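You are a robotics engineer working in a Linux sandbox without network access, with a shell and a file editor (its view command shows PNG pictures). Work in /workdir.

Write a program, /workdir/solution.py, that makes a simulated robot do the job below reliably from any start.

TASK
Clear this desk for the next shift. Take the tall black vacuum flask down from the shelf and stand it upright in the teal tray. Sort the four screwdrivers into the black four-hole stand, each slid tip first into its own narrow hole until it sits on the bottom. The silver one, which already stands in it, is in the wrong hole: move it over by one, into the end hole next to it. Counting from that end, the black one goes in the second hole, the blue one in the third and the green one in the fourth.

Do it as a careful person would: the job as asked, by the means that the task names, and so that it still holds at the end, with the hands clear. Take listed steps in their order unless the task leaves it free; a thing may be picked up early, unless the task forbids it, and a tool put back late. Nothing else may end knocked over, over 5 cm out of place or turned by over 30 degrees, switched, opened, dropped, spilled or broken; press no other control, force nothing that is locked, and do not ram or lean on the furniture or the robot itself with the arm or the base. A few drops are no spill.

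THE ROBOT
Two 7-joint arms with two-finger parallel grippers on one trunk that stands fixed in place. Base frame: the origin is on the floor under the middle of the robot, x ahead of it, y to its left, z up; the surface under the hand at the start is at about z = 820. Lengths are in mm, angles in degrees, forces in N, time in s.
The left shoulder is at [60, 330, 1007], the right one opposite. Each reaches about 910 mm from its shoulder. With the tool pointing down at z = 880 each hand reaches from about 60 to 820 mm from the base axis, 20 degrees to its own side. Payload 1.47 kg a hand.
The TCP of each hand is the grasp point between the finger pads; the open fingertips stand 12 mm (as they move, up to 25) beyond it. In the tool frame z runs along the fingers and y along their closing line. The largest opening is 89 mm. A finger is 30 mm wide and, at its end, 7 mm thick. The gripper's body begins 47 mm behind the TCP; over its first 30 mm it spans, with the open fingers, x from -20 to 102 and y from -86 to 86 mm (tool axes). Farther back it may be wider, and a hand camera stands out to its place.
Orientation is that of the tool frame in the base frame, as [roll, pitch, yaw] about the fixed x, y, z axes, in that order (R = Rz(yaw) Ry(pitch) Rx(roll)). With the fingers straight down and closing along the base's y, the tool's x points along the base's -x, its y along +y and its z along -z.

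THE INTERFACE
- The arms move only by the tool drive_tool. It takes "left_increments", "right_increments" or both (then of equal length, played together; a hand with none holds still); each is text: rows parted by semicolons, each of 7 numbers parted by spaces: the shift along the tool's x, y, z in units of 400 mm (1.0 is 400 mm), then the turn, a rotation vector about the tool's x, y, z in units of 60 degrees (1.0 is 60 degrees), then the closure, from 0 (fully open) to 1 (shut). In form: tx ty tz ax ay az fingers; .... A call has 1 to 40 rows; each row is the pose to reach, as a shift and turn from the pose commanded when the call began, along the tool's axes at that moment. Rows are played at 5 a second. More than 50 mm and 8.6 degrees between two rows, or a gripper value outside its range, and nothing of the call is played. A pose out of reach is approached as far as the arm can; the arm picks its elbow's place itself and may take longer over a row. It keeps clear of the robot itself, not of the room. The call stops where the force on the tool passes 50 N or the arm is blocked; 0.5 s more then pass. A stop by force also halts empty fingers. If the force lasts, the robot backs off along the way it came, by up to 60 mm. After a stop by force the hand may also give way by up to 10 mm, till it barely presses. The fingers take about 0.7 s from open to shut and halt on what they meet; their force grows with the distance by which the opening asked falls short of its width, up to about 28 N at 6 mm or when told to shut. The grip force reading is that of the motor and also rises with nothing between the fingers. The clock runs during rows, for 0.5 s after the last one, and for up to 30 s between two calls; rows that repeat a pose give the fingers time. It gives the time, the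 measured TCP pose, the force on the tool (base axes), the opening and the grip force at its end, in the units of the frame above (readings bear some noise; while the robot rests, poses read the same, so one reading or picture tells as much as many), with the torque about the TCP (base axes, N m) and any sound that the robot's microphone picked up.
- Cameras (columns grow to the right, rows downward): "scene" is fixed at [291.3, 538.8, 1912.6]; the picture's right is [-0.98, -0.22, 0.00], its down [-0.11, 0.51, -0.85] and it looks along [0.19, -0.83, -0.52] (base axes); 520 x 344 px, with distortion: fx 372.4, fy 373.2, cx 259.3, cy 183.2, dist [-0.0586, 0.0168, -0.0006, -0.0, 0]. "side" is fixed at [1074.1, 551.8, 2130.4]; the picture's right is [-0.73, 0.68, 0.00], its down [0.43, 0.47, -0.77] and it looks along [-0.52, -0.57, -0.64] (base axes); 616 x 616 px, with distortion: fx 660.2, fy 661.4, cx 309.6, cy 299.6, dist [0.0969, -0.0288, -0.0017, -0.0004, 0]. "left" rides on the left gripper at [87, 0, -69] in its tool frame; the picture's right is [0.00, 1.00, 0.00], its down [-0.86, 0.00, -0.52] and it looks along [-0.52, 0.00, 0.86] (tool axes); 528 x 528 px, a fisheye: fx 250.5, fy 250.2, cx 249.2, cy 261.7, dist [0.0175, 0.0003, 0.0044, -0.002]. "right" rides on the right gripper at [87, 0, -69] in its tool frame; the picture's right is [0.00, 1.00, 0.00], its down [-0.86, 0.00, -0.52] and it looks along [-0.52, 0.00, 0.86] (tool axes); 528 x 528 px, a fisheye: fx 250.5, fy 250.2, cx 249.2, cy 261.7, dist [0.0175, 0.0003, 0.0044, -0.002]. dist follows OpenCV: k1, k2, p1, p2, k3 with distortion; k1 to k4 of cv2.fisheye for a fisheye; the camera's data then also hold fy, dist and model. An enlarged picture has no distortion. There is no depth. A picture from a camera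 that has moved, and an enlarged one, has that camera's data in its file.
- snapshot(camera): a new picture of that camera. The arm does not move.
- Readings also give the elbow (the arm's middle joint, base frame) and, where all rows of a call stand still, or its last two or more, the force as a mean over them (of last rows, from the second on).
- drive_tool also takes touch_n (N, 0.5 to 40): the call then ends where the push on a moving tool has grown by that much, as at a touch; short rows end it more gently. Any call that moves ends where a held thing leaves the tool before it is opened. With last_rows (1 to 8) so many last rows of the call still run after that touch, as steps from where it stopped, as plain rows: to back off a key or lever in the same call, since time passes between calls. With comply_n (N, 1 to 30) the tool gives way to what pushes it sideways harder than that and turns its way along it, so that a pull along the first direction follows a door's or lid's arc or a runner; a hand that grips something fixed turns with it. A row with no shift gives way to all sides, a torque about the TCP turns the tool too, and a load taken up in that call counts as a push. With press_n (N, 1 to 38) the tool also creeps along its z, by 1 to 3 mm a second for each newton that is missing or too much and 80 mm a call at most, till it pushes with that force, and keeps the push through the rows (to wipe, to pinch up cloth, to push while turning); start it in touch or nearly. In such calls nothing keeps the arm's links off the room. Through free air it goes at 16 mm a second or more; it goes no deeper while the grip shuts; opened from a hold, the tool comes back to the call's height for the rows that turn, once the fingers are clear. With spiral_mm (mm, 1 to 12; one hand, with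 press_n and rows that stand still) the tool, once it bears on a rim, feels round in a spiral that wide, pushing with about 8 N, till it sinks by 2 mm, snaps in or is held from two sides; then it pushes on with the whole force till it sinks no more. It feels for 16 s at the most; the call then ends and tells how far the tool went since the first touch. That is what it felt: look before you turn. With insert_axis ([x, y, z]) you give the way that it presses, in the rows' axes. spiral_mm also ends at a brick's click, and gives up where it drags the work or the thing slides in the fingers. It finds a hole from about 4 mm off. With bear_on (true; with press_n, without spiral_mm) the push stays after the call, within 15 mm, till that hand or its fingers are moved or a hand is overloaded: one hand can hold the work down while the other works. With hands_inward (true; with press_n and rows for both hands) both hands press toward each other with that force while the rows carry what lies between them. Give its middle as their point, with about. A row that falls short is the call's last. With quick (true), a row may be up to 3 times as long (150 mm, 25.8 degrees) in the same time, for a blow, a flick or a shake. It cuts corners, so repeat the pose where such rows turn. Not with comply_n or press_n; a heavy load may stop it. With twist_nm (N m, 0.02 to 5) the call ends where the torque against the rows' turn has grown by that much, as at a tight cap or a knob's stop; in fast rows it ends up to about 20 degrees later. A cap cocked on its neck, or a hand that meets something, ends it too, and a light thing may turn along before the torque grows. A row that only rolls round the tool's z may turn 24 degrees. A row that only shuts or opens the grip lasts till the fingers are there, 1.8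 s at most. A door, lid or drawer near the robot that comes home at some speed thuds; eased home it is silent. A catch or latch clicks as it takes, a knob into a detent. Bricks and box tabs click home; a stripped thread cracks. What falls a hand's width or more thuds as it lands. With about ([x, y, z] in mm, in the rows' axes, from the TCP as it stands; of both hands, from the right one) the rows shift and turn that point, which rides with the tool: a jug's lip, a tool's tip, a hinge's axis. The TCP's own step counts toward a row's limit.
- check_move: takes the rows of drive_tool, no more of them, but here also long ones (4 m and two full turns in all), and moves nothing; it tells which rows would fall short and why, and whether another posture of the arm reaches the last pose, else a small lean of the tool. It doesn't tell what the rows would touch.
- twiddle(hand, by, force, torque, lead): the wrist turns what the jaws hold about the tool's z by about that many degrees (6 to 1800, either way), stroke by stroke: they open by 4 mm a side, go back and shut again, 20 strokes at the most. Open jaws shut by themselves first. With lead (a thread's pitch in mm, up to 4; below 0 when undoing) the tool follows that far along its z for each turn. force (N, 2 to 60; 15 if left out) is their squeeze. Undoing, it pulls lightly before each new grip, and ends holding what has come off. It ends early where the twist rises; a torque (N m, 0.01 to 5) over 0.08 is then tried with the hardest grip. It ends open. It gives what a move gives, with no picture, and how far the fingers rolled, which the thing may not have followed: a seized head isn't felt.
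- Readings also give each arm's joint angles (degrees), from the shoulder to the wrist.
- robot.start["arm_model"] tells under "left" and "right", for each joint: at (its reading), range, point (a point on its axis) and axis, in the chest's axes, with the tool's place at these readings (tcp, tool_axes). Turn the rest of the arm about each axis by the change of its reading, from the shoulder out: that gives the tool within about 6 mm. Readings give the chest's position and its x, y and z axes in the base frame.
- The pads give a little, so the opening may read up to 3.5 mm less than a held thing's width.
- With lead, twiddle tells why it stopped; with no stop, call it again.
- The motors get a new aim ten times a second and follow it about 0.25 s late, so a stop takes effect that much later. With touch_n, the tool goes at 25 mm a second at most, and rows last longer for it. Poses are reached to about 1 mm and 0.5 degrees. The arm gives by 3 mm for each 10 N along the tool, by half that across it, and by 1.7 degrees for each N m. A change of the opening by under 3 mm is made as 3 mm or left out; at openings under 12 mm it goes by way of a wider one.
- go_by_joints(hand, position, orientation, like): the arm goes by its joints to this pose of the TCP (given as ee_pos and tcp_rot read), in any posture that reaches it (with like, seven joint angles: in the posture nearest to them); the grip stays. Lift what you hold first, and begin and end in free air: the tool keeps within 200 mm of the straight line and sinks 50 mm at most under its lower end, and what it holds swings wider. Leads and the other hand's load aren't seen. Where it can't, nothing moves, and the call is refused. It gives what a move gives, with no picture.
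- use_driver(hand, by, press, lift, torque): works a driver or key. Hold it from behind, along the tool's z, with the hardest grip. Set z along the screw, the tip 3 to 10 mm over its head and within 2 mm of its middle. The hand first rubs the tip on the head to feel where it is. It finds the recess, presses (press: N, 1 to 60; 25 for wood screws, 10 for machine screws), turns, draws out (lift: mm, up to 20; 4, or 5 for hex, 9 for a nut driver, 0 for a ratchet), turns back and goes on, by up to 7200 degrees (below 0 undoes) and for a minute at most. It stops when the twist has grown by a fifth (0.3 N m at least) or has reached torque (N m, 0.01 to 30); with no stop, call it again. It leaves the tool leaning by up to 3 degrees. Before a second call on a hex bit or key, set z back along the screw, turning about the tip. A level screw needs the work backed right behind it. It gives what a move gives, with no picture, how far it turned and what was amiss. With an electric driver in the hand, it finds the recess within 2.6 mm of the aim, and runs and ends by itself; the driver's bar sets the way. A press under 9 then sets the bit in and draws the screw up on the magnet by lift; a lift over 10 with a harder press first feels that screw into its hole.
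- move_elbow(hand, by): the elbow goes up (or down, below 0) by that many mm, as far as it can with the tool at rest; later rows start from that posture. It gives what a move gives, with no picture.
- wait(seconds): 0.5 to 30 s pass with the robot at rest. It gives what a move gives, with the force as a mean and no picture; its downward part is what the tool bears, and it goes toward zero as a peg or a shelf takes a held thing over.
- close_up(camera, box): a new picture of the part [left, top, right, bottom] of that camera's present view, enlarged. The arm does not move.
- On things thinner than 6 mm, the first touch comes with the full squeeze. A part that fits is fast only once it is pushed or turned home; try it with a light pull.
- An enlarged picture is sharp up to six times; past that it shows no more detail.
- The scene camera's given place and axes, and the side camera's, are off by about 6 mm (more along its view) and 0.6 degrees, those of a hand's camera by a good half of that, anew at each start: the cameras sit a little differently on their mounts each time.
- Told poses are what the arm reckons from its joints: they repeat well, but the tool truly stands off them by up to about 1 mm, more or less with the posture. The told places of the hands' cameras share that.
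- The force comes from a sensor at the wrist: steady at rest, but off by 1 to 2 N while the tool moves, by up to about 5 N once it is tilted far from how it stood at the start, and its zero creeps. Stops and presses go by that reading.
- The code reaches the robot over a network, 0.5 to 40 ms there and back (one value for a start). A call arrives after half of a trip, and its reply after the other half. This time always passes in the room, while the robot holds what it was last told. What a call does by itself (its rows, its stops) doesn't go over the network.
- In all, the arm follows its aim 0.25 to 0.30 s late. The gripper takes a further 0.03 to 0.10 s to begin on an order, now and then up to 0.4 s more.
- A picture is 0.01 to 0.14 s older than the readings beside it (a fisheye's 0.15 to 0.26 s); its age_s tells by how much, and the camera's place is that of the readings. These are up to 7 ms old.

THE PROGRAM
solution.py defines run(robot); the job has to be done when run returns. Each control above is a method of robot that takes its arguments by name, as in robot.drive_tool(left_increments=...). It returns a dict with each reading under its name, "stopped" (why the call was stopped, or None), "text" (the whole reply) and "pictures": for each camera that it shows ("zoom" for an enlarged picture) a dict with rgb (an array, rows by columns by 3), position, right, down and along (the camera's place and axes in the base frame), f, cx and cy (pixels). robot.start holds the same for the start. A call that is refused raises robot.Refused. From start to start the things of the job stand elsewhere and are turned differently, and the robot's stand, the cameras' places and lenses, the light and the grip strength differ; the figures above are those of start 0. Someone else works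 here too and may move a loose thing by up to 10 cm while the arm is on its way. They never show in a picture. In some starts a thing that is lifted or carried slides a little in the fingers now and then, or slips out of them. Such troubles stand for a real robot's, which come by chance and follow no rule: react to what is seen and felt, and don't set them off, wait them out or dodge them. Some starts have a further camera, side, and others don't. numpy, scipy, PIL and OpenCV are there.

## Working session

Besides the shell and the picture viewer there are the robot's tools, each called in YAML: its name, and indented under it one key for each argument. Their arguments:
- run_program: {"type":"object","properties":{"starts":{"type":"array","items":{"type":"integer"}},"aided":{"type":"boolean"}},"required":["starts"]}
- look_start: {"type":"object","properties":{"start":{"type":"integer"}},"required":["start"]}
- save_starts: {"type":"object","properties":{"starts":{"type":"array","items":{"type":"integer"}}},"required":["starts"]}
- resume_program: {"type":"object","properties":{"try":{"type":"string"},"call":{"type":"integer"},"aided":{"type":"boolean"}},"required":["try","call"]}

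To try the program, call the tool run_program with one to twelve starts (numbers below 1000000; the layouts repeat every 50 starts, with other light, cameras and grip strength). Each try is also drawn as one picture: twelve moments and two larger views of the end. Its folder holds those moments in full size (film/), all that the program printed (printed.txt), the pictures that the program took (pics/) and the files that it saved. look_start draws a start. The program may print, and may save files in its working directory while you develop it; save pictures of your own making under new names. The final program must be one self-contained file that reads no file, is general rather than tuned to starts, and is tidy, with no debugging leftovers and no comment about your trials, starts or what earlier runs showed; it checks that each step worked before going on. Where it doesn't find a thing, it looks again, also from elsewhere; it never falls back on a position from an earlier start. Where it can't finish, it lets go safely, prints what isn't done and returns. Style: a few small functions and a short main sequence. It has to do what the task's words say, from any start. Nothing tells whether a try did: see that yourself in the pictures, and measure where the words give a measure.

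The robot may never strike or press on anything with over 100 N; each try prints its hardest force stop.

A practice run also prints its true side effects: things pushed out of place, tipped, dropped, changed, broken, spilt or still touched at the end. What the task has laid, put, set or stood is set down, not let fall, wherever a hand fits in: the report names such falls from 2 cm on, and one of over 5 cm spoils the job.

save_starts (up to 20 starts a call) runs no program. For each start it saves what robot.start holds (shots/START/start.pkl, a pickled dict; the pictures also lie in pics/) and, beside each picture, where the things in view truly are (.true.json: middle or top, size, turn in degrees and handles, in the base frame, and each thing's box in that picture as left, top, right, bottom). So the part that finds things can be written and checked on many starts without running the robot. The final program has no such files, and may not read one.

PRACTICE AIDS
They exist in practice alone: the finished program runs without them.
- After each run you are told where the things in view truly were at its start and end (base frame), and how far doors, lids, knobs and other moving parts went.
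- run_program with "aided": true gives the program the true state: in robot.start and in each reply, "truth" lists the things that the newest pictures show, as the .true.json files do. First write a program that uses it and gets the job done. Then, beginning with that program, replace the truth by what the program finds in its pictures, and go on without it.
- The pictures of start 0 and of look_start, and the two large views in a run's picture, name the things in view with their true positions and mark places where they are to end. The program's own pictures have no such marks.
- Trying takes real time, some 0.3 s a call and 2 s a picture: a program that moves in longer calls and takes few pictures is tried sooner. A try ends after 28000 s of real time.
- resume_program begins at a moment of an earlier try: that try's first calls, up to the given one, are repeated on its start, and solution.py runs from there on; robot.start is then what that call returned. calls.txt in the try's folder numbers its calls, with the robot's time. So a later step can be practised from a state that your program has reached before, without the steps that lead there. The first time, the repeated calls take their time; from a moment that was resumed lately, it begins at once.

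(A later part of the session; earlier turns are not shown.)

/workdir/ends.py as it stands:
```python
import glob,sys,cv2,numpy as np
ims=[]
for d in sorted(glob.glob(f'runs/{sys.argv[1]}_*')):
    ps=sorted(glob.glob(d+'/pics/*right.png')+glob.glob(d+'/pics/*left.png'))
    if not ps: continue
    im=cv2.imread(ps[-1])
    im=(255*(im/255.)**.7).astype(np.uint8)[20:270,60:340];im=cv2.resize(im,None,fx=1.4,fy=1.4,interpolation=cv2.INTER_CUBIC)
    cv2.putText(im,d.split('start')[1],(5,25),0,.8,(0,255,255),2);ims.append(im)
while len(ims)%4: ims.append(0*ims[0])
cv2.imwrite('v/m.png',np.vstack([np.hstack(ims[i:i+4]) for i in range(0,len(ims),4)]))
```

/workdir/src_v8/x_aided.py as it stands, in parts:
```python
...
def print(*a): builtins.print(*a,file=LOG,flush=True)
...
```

View /workdir/v/m.png

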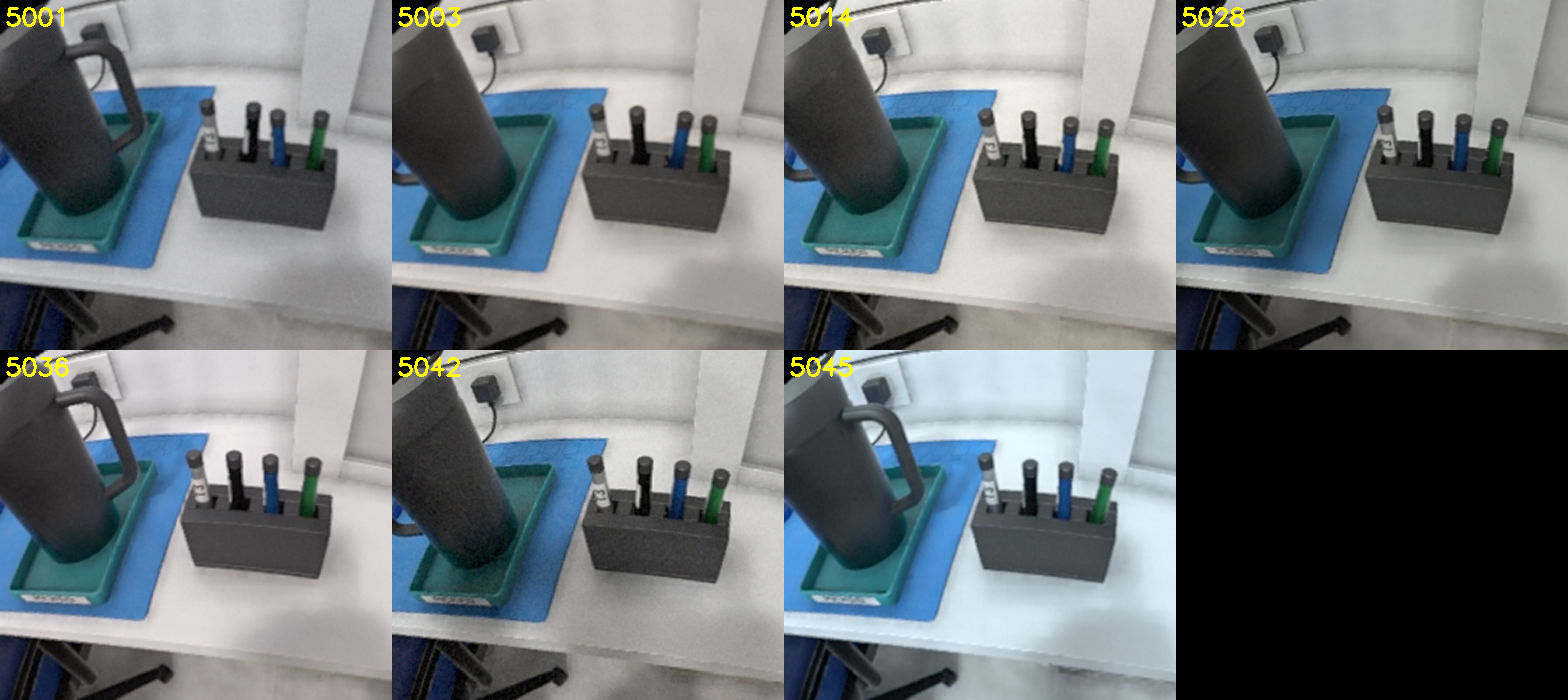

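run_program:
  starts: [6039,6031,6046,6009,6022,6044,6005]

```text
start 6039: the program ran to its end; ended at 605 s after 410 calls; force stops 0; side effects: none; picture: runs/047_start6039/film.png
truly, at the start (base frame, mm): vacuum flask middle [826.0, -203.0, 1416.0], turned -60.0 degrees; job tray middle [740.0, 350.0, 836.0], turned -90.0 degrees; screwdriver middle [722.0, 157.0, 890.0], turned -90.0 degrees; desk stand hole one top [720.0, 185.0, 828.0], turned -90.0 degrees; screwdriver middle [648.0, 20.0, 826.0], turned -90.0 degrees; desk stand hole two top [720.0, 155.0, 828.0], turned -90.0 degrees; screwdriver middle [648.0, -30.0, 826.0], turned -90.0 degrees; desk stand hole three top [720.0, 125.0, 828.0], turned -90.0 degrees; screwdriver middle [648.0, -80.0, 826.0], turned -90.0 degrees; desk stand hole four top [720.0, 95.0, 828.0], turned -90.0 degrees; shelf power supply power switch middle [706.0, 226.0, 1335.0], turned to 12.0 degrees (shut -12.0, open 12.0); hot air wand cord middle [740.0, 310.0, 1198.0]; shelf power supply voltage dial middle [700.0, 213.0, 1374.0], turned to 120.0 degrees (shut 0.0, open 240.0); shelf power supply output button middle [707.0, 158.0, 1378.0], slid to -0.0 (shut 0.0, open 3.0)
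truly, at the end (base frame, mm): vacuum flask middle [738.0, 335.0, 934.0], turned -70.0 degrees; job tray middle [740.0, 350.0, 836.0], turned -90.0 degrees; screwdriver middle [722.0, 187.0, 890.0], turned -93.0 degrees; desk stand hole one top [720.0, 185.0, 828.0], turned -90.0 degrees; screwdriver middle [721.0, 154.0, 890.0], turned 163.0 degrees; desk stand hole two top [720.0, 155.0, 828.0], turned -90.0 degrees; screwdriver middle [720.0, 127.0, 890.0], turned -176.0 degrees; desk stand hole three top [720.0, 125.0, 828.0], turned -90.0 degrees; screwdriver middle [722.0, 93.0, 890.0], turned 116.0 degrees; desk stand hole four top [720.0, 95.0, 828.0], turned -90.0 degrees; screwdriver stand middle [720.0, 140.0, 857.0], turned -90.0 degrees; hot air wand cord middle [740.0, 310.0, 1198.0]; shelf power supply power switch middle [706.0, 226.0, 1335.0], turned to 12.0 degrees (shut -12.0, open 12.0); shelf power supply voltage dial middle [700.0, 213.0, 1374.0], turned to 120.0 degrees (shut 0.0, open 240.0); shelf power supply output button middle [707.0, 158.0, 1378.0], slid to -0.0 (shut 0.0, open 3.0)
truly, parts that move: shelf power supply power switch turns from -12 (shut) to 12 (open) degrees: 12 at the start, 12 to 12 on the way, 12 at the end; shelf power supply voltage dial turns from 0 (shut) to 240 (open) degrees: 120 at the start, 120 to 120 on the way, 120 at the end; shelf power supply output button slides from 0 (shut) to 3 (open) mm: -0 at the start, -0 to -0 on the way, -0 at the end; light bar wall switch turns from -12 (shut) to 12 (open) degrees: 12 at the start, 12 to 12 on the way, 12 at the end; wide rework station iron heat dial turns from 0 (shut) to 240 (open) degrees: 0 at the start, 0 to 0 on the way, 0 at the end; wide rework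 station iron switch turns from -12 (shut) to 12 (open) degrees: -12 at the start, -12 to -12 on the way, -12 at the end; stereo microscope focus knob turns from 0 (shut) to 240 (open) degrees: 0 at the start, 0 to 0 on the way, 0 at the end; stereo microscope ring light switch turns from -12 (shut) to 12 (open) degrees: -12 at the start, -12 to -12 on the way, -12 at the end
Done: the flask stands in the tray and the screwdrivers are sorted.

start 6031: the program ran to its end; ended at 453 s after 297 calls; force stops 0; side effects: none; picture: runs/047_start6031/film.png
truly, at the start (base frame, mm): vacuum flask middle [401.0, -609.0, 1416.0], turned 8.0 degrees; job tray middle [629.0, -276.0, 836.0], turned -135.0 degrees; screwdriver middle [480.0, -400.0, 890.0], turned -135.0 degrees; desk stand hole one top [499.0, -378.0, 828.0], turned -135.0 degrees; screwdriver middle [331.0, -444.0, 826.0], turned -135.0 degrees; desk stand hole two top [477.0, -400.0, 828.0], turned -135.0 degrees; screwdriver middle [296.0, -480.0, 826.0], turned -135.0 degrees; desk stand hole three top [456.0, -421.0, 828.0], turned -135.0 degrees; screwdriver middle [260.0, -515.0, 826.0], turned -135.0 degrees; desk stand hole four top [435.0, -442.0, 828.0], turned -135.0 degrees; light bar wall switch middle [257.0, -809.0, 1067.0], turned to 12.0 degrees (shut -12.0, open 12.0); shelf power supply output button middle [470.0, -388.0, 1378.0], slid to -0.0 (shut 0.0, open 3.0)
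truly, at the end (base frame, mm): vacuum flask middle [643.0, -253.0, 934.0], turned 64.0 degrees; job tray middle [629.0, -276.0, 836.0], turned -135.0 degrees; screwdriver middle [500.0, -377.0, 890.0], turned -137.0 degrees; desk stand hole one top [499.0, -378.0, 828.0], turned -135.0 degrees; screwdriver middle [480.0, -399.0, 890.0], turned 130.0 degrees; desk stand hole two top [477.0, -399.0, 828.0], turned -135.0 degrees; screwdriver middle [458.0, -419.0, 890.0], turned 131.0 degrees; desk stand hole three top [456.0, -421.0, 828.0], turned -135.0 degrees; screwdriver middle [436.0, -444.0, 890.0], turned -15.0 degrees; desk stand hole four top [435.0, -442.0, 828.0], turned -135.0 degrees; screwdriver stand middle [467.0, -410.0, 857.0], turned -135.0 degrees; hot air wand cord middle [601.0, -304.0, 1198.0]; shelf power supply power switch middle [517.0, -339.0, 1335.0], turned to 12.0 degrees (shut -12.0, open 12.0); shelf power supply output button middle [470.0, -388.0, 1378.0], slid to -0.0 (shut 0.0, open 3.0); shelf power supply voltage dial middle [504.0, -344.0, 1374.0], turned to 120.0 degrees (shut 0.0, open 240.0)
truly, parts that move: light bar wall switch turns from -12 (shut) to 12 (open) degrees: 12 at the start, 12 to 12 on the way, 12 at the end; shelf power supply output button slides from 0 (shut) to 3 (open) mm: -0 at the start, -0 to -0 on the way, -0 at the end; shelf power supply power switch turns from -12 (shut) to 12 (open) degrees: 12 at the start, 12 to 12 on the way, 12 at the end; shelf power supply voltage dial turns from 0 (shut) to 240 (open) degrees: 120 at the start, 120 to 120 on the way, 120 at the end; wide rework station iron heat dial turns from 0 (shut) to 240 (open) degrees: 0 at the start, 0 to 0 on the way, 0 at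 the end; stereo microscope focus knob turns from 0 (shut) to 240 (open) degrees: 0 at the start, 0 to 0 on the way, 0 at the end; stereo microscope ring light switch turns from -12 (shut) to 12 (open) degrees: -12 at the start, -12 to -12 on the way, -12 at the end; wide rework station iron switch turns from -12 (shut) to 12 (open) degrees: -12 at the start, -12 to -12 on the way, -12 at the end
Done: the flask stands in the tray and the screwdrivers are sorted.

start 6046: the program ran to its end; ended at 319 s after 205 calls; force stops 0; side effects: none; picture: runs/047_start6046/film.png
truly, at the start (base frame, mm): vacuum flask middle [712.0, -87.0, 1416.0], turned -63.0 degrees; job tray middle [640.0, 250.0, 836.0], turned -90.0 degrees; screwdriver middle [622.0, 57.0, 890.0], turned -90.0 degrees; desk stand hole one top [620.0, 85.0, 828.0], turned -90.0 degrees; screwdriver middle [548.0, -80.0, 826.0], turned -90.0 degrees; desk stand hole two top [620.0, 55.0, 828.0], turned -90.0 degrees; screwdriver middle [548.0, -130.0, 826.0], turned -90.0 degrees; desk stand hole three top [620.0, 25.0, 828.0], turned -90.0 degrees; screwdriver middle [548.0, -180.0, 826.0], turned -90.0 degrees; desk stand hole four top [620.0, -5.0, 828.0], turned -90.0 degrees; hot air wand cord middle [640.0, 210.0, 1198.0]; soldering iron cord middle [659.0, 311.0, 1330.0]; wide rework station hot air switch middle [667.0, 350.0, 1340.0], turned to -12.0 degrees (shut -12.0, open 12.0); wide rework station iron switch middle [667.0, 286.0, 1340.0], turned to -12.0 degrees (shut -12.0, open 12.0); shelf power supply power switch middle [606.0, 126.0, 1335.0], turned to 12.0 degrees (shut -12.0, open 12.0); wide rework station air flow dial middle [661.0, 318.0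, 1374.0], turned to 120.0 degrees (shut 0.0, open 240.0)
truly, at the end (base frame, mm): vacuum flask middle [647.0, 237.0, 934.0], turned -69.0 degrees; job tray middle [640.0, 250.0, 836.0], turned -90.0 degrees; screwdriver middle [618.0, 87.0, 890.0], turned -97.0 degrees; desk stand hole one top [620.0, 85.0, 828.0], turned -90.0 degrees; screwdriver middle [622.0, 57.0, 890.0], turned 174.0 degrees; desk stand hole two top [620.0, 55.0, 828.0], turned -90.0 degrees; screwdriver middle [622.0, 27.0, 890.0], turned 175.0 degrees; desk stand hole three top [620.0, 25.0, 828.0], turned -90.0 degrees; screwdriver middle [620.0, -6.0, 890.0], turned 114.0 degrees; desk stand hole four top [620.0, -5.0, 828.0], turned -90.0 degrees; screwdriver stand middle [620.0, 40.0, 857.0], turned -90.0 degrees; hot air wand cord middle [640.0, 210.0, 1198.0]; soldering iron cord middle [659.0, 311.0, 1330.0]; wide rework station hot air switch middle [667.0, 350.0, 1340.0], turned to -12.0 degrees (shut -12.0, open 12.0); wide rework station iron switch middle [667.0, 286.0, 1340.0], turned to -12.0 degrees (shut -12.0, open 12.0); shelf power supply power switch middle [606.0, 126.0, 1335.0], turned to 12.0 degrees (shut -12.0, open 12.0)
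truly, parts that move: wide rework station hot air switch turns from -12 (shut) to 12 (open) degrees: -12 at the start, -12 to -12 on the way, -12 at the end; wide rework station iron switch turns from -12 (shut) to 12 (open) degrees: -12 at the start, -12 to -12 on the way, -12 at the end; shelf power supply power switch turns from -12 (shut) to 12 (open) degrees: 12 at the start, 12 to 12 on the way, 12 at the end; wide rework station air flow dial turns from 0 (shut) to 240 (open) degrees: 120 at the start, 120 to 120 on the way, 120 at the end; shelf power supply output button slides from 0 (shut) to 3 (open) mm: -0 at the start, -0 to -0 on the way, -0 at the end; shelf power supply voltage dial turns from 0 (shut) to 240 (open) degrees: 120 at the start, 120 to 120 on the way, 120 at the end; wide rework station iron heat dial turns from 0 (shut) to 240 (open) degrees: 0 at the start, 0 to 0 on the way, 0 at the end; stereo microscope focus knob turns from 0 (shut) to 240 (open) degrees: 0 at the start, 0 to 0 on the way, 0 at the end
Done: the flask stands in the tray and the screwdrivers are sorted.

start 6009: the program ran to its end; ended at 312 s after 206 calls; force stops 0; side effects: none; picture: runs/047_start6009/film.png
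truly, at the start (base frame, mm): vacuum flask middle [534.0, -685.0, 1416.0], turned -126.0 degrees; job tray middle [771.0, -346.0, 836.0], turned -135.0 degrees; screwdriver middle [622.0, -471.0, 890.0], turned -135.0 degrees; desk stand hole one top [640.0, -449.0, 828.0], turned -135.0 degrees; screwdriver middle [473.0, -515.0, 826.0], turned -135.0 degrees; desk stand hole two top [619.0, -470.0, 828.0], turned -135.0 degrees; screwdriver middle [437.0, -550.0, 826.0], turned -135.0 degrees; desk stand hole three top [598.0, -491.0, 828.0], turned -135.0 degrees; screwdriver middle [402.0, -586.0, 826.0], turned -135.0 degrees; desk stand hole four top [576.0, -513.0, 828.0], turned -135.0 degrees; light bar wall switch middle [398.0, -879.0, 1067.0], turned to 12.0 degrees (shut -12.0, open 12.0); solder reel middle [226.0, -1117.0, 1353.0], turned -135.0 degrees; ceramic fuse middle [64.0, -771.0, 824.0], turned -115.0 degrees; solder reel middle [226.0, -1117.0, 1379.0], turned -95.0 degrees; lithium cell middle [230.0, -930.0, 852.0], turned -135.0 degrees; contact plate middle [106.0, -884.0, 832.0], turned -135.0 degrees
truly, at the end (base frame, mm): vacuum flask middle [760.0, -360.0, 934.0], turned -115.0 degrees; job tray middle [771.0, -346.0, 836.0], turned -135.0 degrees; screwdriver middle [640.0, -448.0, 890.0], turned -140.0 degrees; desk stand hole one top [640.0, -449.0, 828.0], turned -135.0 degrees; screwdriver middle [619.0, -473.0, 890.0], turned 147.0 degrees; desk stand hole two top [619.0, -470.0, 828.0], turned -135.0 degrees; screwdriver middle [597.0, -489.0, 890.0], turned 119.0 degrees; desk stand hole three top [598.0, -491.0, 828.0], turned -135.0 degrees; screwdriver middle [577.0, -515.0, 890.0], turned 46.0 degrees; desk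 stand hole four top [576.0, -513.0, 828.0], turned -135.0 degrees; screwdriver stand middle [608.0, -481.0, 857.0], turned -135.0 degrees; hot air wand cord middle [742.0, -375.0, 1198.0]; shelf power supply power switch middle [659.0, -410.0, 1335.0], turned to 12.0 degrees (shut -12.0, open 12.0); shelf power supply output button middle [611.0, -459.0, 1378.0], slid to -0.0 (shut 0.0, open 3.0); shelf power supply voltage dial middle [645.0, -415.0, 1374.0], turned to 120.0 degrees (shut 0.0, open 240.0)
truly, parts that move: light bar wall switch turns from -12 (shut) to 12 (open) degrees: 12 at the start, 12 to 12 on the way, 12 at the end; shelf power supply output button slides from 0 (shut) to 3 (open) mm: -0 at the start, -0 to -0 on the way, -0 at the end; shelf power supply power switch turns from -12 (shut) to 12 (open) degrees: 12 at the start, 12 to 12 on the way, 12 at the end; shelf power supply voltage dial turns from 0 (shut) to 240 (open) degrees: 120 at the start, 120 to 120 on the way, 120 at the end; wide rework station iron heat dial turns from 0 (shut) to 240 (open) degrees: 0 at the start, 0 to 0 on the way, 0 at the end; stereo microscope focus knob turns from 0 (shut) to 240 (open) degrees: 0 at the start, 0 to 0 on the way, 0 at the end; stereo microscope ring light switch turns from -12 (shut) to 12 (open) degrees: -12 at the start, -12 to -12 on the way, -12 at the end; wide rework station iron switch turns from -12 (shut) to 12 (open) degrees: -12 at the start, -12 to -12 on the way, -12 at the end
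Done: the flask stands in the tray and the screwdrivers are sorted.

start 6022: the program ran to its end; ended at 308 s after 206 calls; force stops 0; side effects: none; picture: runs/047_start6022/film.png
truly, at the start (base frame, mm): vacuum flask middle [532.0, -683.0, 1416.0], turned -117.0 degrees; job tray middle [771.0, -346.0, 836.0], turned -135.0 degrees; screwdriver middle [622.0, -471.0, 890.0], turned -135.0 degrees; desk stand hole one top [640.0, -449.0, 828.0], turned -135.0 degrees; screwdriver middle [473.0, -515.0, 826.0], turned -135.0 degrees; desk stand hole two top [619.0, -470.0, 828.0], turned -135.0 degrees; screwdriver middle [437.0, -550.0, 826.0], turned -135.0 degrees; desk stand hole three top [598.0, -491.0, 828.0], turned -135.0 degrees; screwdriver middle [402.0, -586.0, 826.0], turned -135.0 degrees; desk stand hole four top [576.0, -513.0, 828.0], turned -135.0 degrees; light bar wall switch middle [398.0, -879.0, 1067.0], turned to 12.0 degrees (shut -12.0, open 12.0); solder reel middle [226.0, -1117.0, 1353.0], turned -135.0 degrees; ceramic fuse middle [64.0, -771.0, 824.0], turned -115.0 degrees; solder reel middle [226.0, -1117.0, 1379.0], turned -95.0 degrees; lithium cell middle [230.0, -930.0, 852.0], turned -135.0 degrees; contact plate middle [106.0, -884.0, 832.0], turned -135.0 degrees
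truly, at the end (base frame, mm): vacuum flask middle [755.0, -359.0, 934.0], turned -115.0 degrees; job tray middle [771.0, -346.0, 836.0], turned -135.0 degrees; screwdriver middle [641.0, -447.0, 890.0], turned -139.0 degrees; desk stand hole one top [640.0, -449.0, 828.0], turned -135.0 degrees; screwdriver middle [616.0, -470.0, 890.0], turned 103.0 degrees; desk stand hole two top [619.0, -470.0, 828.0], turned -135.0 degrees; screwdriver middle [597.0, -494.0, 890.0], turned 130.0 degrees; desk stand hole three top [598.0, -491.0, 828.0], turned -135.0 degrees; screwdriver middle [579.0, -512.0, 890.0], turned 70.0 degrees; desk stand hole four top [576.0, -513.0, 828.0], turned -135.0 degrees; screwdriver stand middle [608.0, -481.0, 857.0], turned -135.0 degrees; hot air wand cord middle [742.0, -375.0, 1198.0]; shelf power supply power switch middle [659.0, -410.0, 1335.0], turned to 12.0 degrees (shut -12.0, open 12.0); shelf power supply output button middle [611.0, -459.0, 1378.0], slid to -0.0 (shut 0.0, open 3.0); shelf power supply voltage dial middle [645.0, -415.0, 1374.0], turned to 120.0 degrees (shut 0.0, open 240.0)
truly, parts that move: light bar wall switch turns from -12 (shut) to 12 (open) degrees: 12 at the start, 12 to 12 on the way, 12 at the end; shelf power supply output button slides from 0 (shut) to 3 (open) mm: -0 at the start, -0 to -0 on the way, -0 at the end; shelf power supply power switch turns from -12 (shut) to 12 (open) degrees: 12 at the start, 12 to 12 on the way, 12 at the end; shelf power supply voltage dial turns from 0 (shut) to 240 (open) degrees: 120 at the start, 120 to 120 on the way, 120 at the end; wide rework station iron heat dial turns from 0 (shut) to 240 (open) degrees: 0 at the start, 0 to 0 on the way, 0 at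 the end; stereo microscope focus knob turns from 0 (shut) to 240 (open) degrees: 0 at the start, 0 to 0 on the way, 0 at the end; stereo microscope ring light switch turns from -12 (shut) to 12 (open) degrees: -12 at the start, -12 to -12 on the way, -12 at the end; wide rework station iron switch turns from -12 (shut) to 12 (open) degrees: -12 at the start, -12 to -12 on the way, -12 at the end
Done: the flask stands in the tray and the screwdrivers are sorted.

start 6044: the program ran to its end; ended at 361 s after 238 calls; force stops 0; side effects: none; picture: runs/047_start6044/film.png
truly, at the start (base frame, mm): vacuum flask middle [520.0, -712.0, 1416.0], turned 8.0 degrees; job tray middle [771.0, -346.0, 836.0], turned -135.0 degrees; screwdriver middle [622.0, -471.0, 890.0], turned -135.0 degrees; desk stand hole one top [640.0, -449.0, 828.0], turned -135.0 degrees; screwdriver middle [473.0, -515.0, 826.0], turned -135.0 degrees; desk stand hole two top [619.0, -470.0, 828.0], turned -135.0 degrees; screwdriver middle [437.0, -550.0, 826.0], turned -135.0 degrees; desk stand hole three top [598.0, -491.0, 828.0], turned -135.0 degrees; screwdriver middle [402.0, -586.0, 826.0], turned -135.0 degrees; desk stand hole four top [576.0, -513.0, 828.0], turned -135.0 degrees; light bar wall switch middle [398.0, -879.0, 1067.0], turned to 12.0 degrees (shut -12.0, open 12.0); solder reel middle [226.0, -1117.0, 1353.0], turned -135.0 degrees; ceramic fuse middle [64.0, -771.0, 824.0], turned -115.0 degrees; solder reel middle [226.0, -1117.0, 1379.0], turned -95.0 degrees; lithium cell middle [230.0, -930.0, 852.0], turned -135.0 degrees; contact plate middle [106.0, -884.0, 832.0], turned -135.0 degrees
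truly, at the end (base frame, mm): vacuum flask middle [778.0, -315.0, 934.0], turned 67.0 degrees; job tray middle [771.0, -347.0, 836.0], turned -135.0 degrees; screwdriver middle [640.0, -446.0, 890.0], turned -137.0 degrees; desk stand hole one top [640.0, -449.0, 828.0], turned -135.0 degrees; screwdriver middle [618.0, -470.0, 890.0], turned 130.0 degrees; desk stand hole two top [619.0, -470.0, 828.0], turned -135.0 degrees; screwdriver middle [595.0, -492.0, 890.0], turned 129.0 degrees; desk stand hole three top [598.0, -491.0, 828.0], turned -135.0 degrees; screwdriver middle [576.0, -515.0, 890.0], turned 71.0 degrees; desk stand hole four top [576.0, -512.0, 828.0], turned -135.0 degrees; screwdriver stand middle [608.0, -481.0, 857.0], turned -135.0 degrees; hot air wand cord middle [743.0, -375.0, 1198.0]; shelf power supply power switch middle [659.0, -410.0, 1335.0], turned to 12.0 degrees (shut -12.0, open 12.0); shelf power supply output button middle [611.0, -459.0, 1378.0], slid to -0.0 (shut 0.0, open 3.0); shelf power supply voltage dial middle [645.0, -415.0, 1374.0], turned to 120.0 degrees (shut 0.0, open 240.0)
truly, parts that move: light bar wall switch turns from -12 (shut) to 12 (open) degrees: 12 at the start, 12 to 12 on the way, 12 at the end; shelf power supply output button slides from 0 (shut) to 3 (open) mm: -0 at the start, -0 to -0 on the way, -0 at the end; shelf power supply power switch turns from -12 (shut) to 12 (open) degrees: 12 at the start, 12 to 12 on the way, 12 at the end; shelf power supply voltage dial turns from 0 (shut) to 240 (open) degrees: 120 at the start, 120 to 120 on the way, 120 at the end; wide rework station iron heat dial turns from 0 (shut) to 240 (open) degrees: 0 at the start, 0 to 0 on the way, 0 at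 the end; stereo microscope focus knob turns from 0 (shut) to 240 (open) degrees: 0 at the start, 0 to 0 on the way, 0 at the end; stereo microscope ring light switch turns from -12 (shut) to 12 (open) degrees: -12 at the start, -12 to -12 on the way, -12 at the end; wide rework station iron switch turns from -12 (shut) to 12 (open) degrees: -12 at the start, -12 to -12 on the way, -12 at the end
Done: the flask stands in the tray and the screwdrivers are sorted.

start 6005: the program ran to its end; ended at 355 s after 247 calls; force stops 0; side effects: none; picture: runs/047_start6005/film.png
truly, at the start (base frame, mm): vacuum flask middle [453.0, -618.0, 1416.0], turned -135.0 degrees; job tray middle [629.0, -346.0, 836.0], turned -135.0 degrees; screwdriver middle [480.0, -471.0, 890.0], turned -135.0 degrees; desk stand hole one top [499.0, -449.0, 828.0], turned -135.0 degrees; screwdriver middle [331.0, -515.0, 826.0], turned -135.0 degrees; desk stand hole two top [477.0, -470.0, 828.0], turned -135.0 degrees; screwdriver middle [296.0, -550.0, 826.0], turned -135.0 degrees; desk stand hole three top [456.0, -491.0, 828.0], turned -135.0 degrees; screwdriver middle [260.0, -586.0, 826.0], turned -135.0 degrees; desk stand hole four top [435.0, -513.0, 828.0], turned -135.0 degrees; light bar wall switch middle [257.0, -879.0, 1067.0], turned to 12.0 degrees (shut -12.0, open 12.0); shelf power supply output button middle [470.0, -459.0, 1378.0], slid to -0.0 (shut 0.0, open 3.0); solder reel middle [85.0, -1117.0, 1379.0], turned -95.0 degrees; lithium cell middle [88.0, -930.0, 852.0], turned -135.0 degrees
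truly, at the end (base frame, mm): vacuum flask middle [617.0, -363.0, 934.0], turned -114.0 degrees; job tray middle [629.0, -346.0, 836.0], turned -135.0 degrees; screwdriver middle [501.0, -450.0, 890.0], turned -140.0 degrees; desk stand hole one top [499.0, -449.0, 828.0], turned -135.0 degrees; screwdriver middle [480.0, -470.0, 890.0], turned 130.0 degrees; desk stand hole two top [477.0, -470.0, 828.0], turned -135.0 degrees; screwdriver middle [459.0, -491.0, 890.0], turned 131.0 degrees; desk stand hole three top [456.0, -491.0, 828.0], turned -135.0 degrees; screwdriver middle [435.0, -515.0, 890.0], turned 71.0 degrees; desk stand hole four top [435.0, -513.0, 828.0], turned -135.0 degrees; screwdriver stand middle [467.0, -481.0, 857.0], turned -135.0 degrees; hot air wand cord middle [601.0, -375.0, 1198.0]; shelf power supply power switch middle [517.0, -410.0, 1335.0], turned to 12.0 degrees (shut -12.0, open 12.0); shelf power supply output button middle [470.0, -459.0, 1378.0], slid to -0.0 (shut 0.0, open 3.0); shelf power supply voltage dial middle [504.0, -415.0, 1374.0], turned to 120.0 degrees (shut 0.0, open 240.0)
truly, parts that move: light bar wall switch turns from -12 (shut) to 12 (open) degrees: 12 at the start, 12 to 12 on the way, 12 at the end; shelf power supply output button slides from 0 (shut) to 3 (open) mm: -0 at the start, -0 to -0 on the way, -0 at the end; shelf power supply voltage dial turns from 0 (shut) to 240 (open) degrees: 120 at the start, 120 to 120 on the way, 120 at the end; shelf power supply power switch turns from -12 (shut) to 12 (open) degrees: 12 at the start, 12 to 12 on the way, 12 at the end; wide rework station iron heat dial turns from 0 (shut) to 240 (open) degrees: 0 at the start, 0 to 0 on the way, 0 at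 the end; wide rework station iron switch turns from -12 (shut) to 12 (open) degrees: -12 at the start, -12 to -12 on the way, -12 at the end; wide rework station air flow dial turns from 0 (shut) to 240 (open) degrees: 120 at the start, 120 to 120 on the way, 120 at the end; wide rework station air heat dial turns from 0 (shut) to 240 (open) degrees: 120 at the start, 120 to 120 on the way, 120 at the end
Done: the flask stands in the tray and the screwdrivers are sorted.
```

```bash
cd /workdir && python ends.py 047; cmp solution.py final_v8.py && echo same; grep -nE "open\(|pickle|truth|aided|import " solution.py; python - <<'E'
import glob,re
# hole probes: drive calls between the look at the stand and the release
for d in sorted(glob.glob('runs/04[67]_*')):
    L=[l.split() for l in open(d+'/calls.txt')]
    kinds=''.join({'drive_tool':'d','snapshot':'S','go_by_joints':'g'}[l[3]] for l in L)
    seq=re.findall(r'Sd+S(d+)g',kinds)
    print(d[9:],[ (len(s)-4)//3 for s in seq])
E
```

```text
same
6:import contextlib
7:import copy
8:import itertools
9:import warnings
10:from collections import namedtuple
12:import cv2
13:import numpy as np
14:from scipy.spatial.transform import Rotation
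start5001 [0, 0, 0, 0]
start5003 [0, 0, 0, 0]
start5014 [2, 0, 0, 0]
start5028 [2, 0, 0, 0]
start5036 [0, 3, 0, 0]
start5042 [2, 1, 0, 0]
start5045 [0, 0, 0, 0]
start6005 [2, 0, 0, 0]
start6009 [2, 0, 0, 0]
start6022 [2, 0, 0, 0]
start6031 [0, 0, 0, 0]
start6039 [2, 0, 0, 0]
start6044 [2, 0, 0, 0]
start6046 [2, 0, 0, 0]
```

View /workdir/v/m.png

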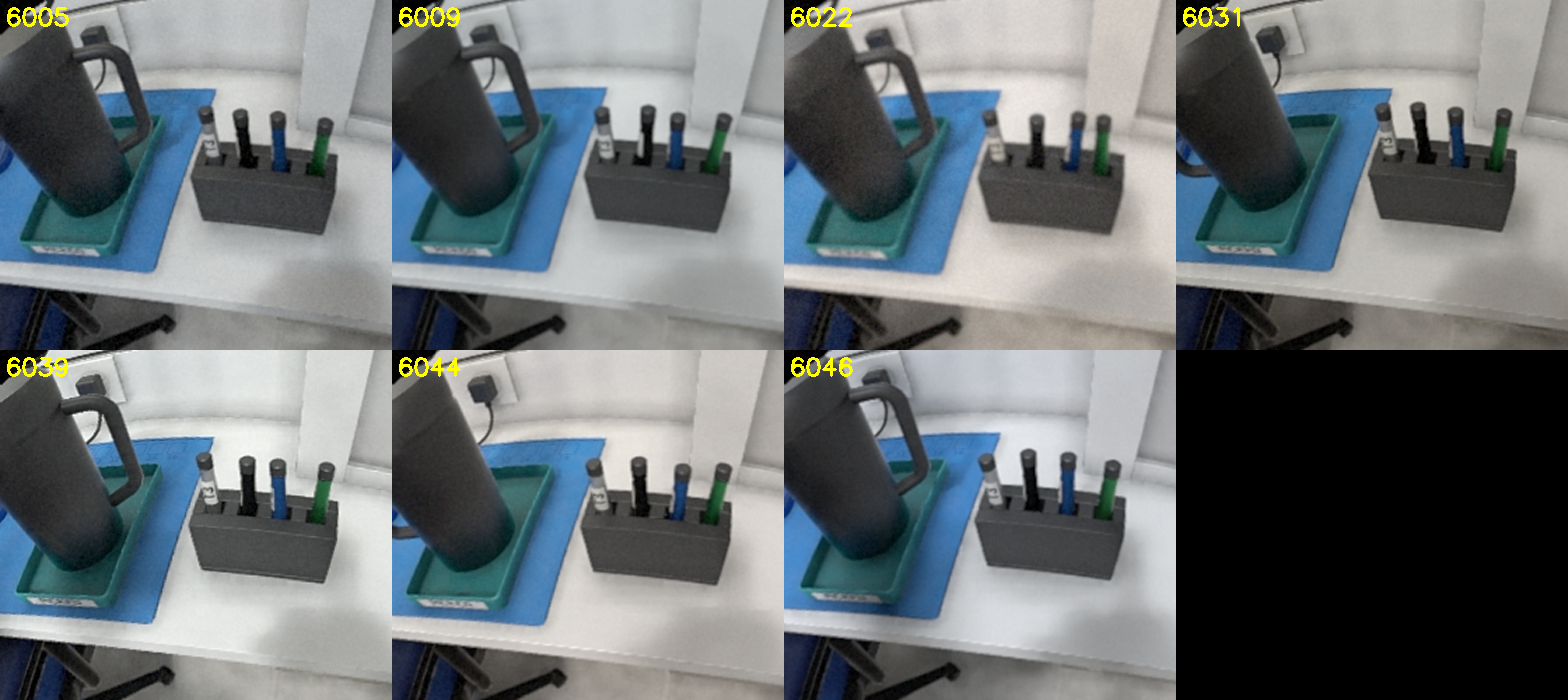

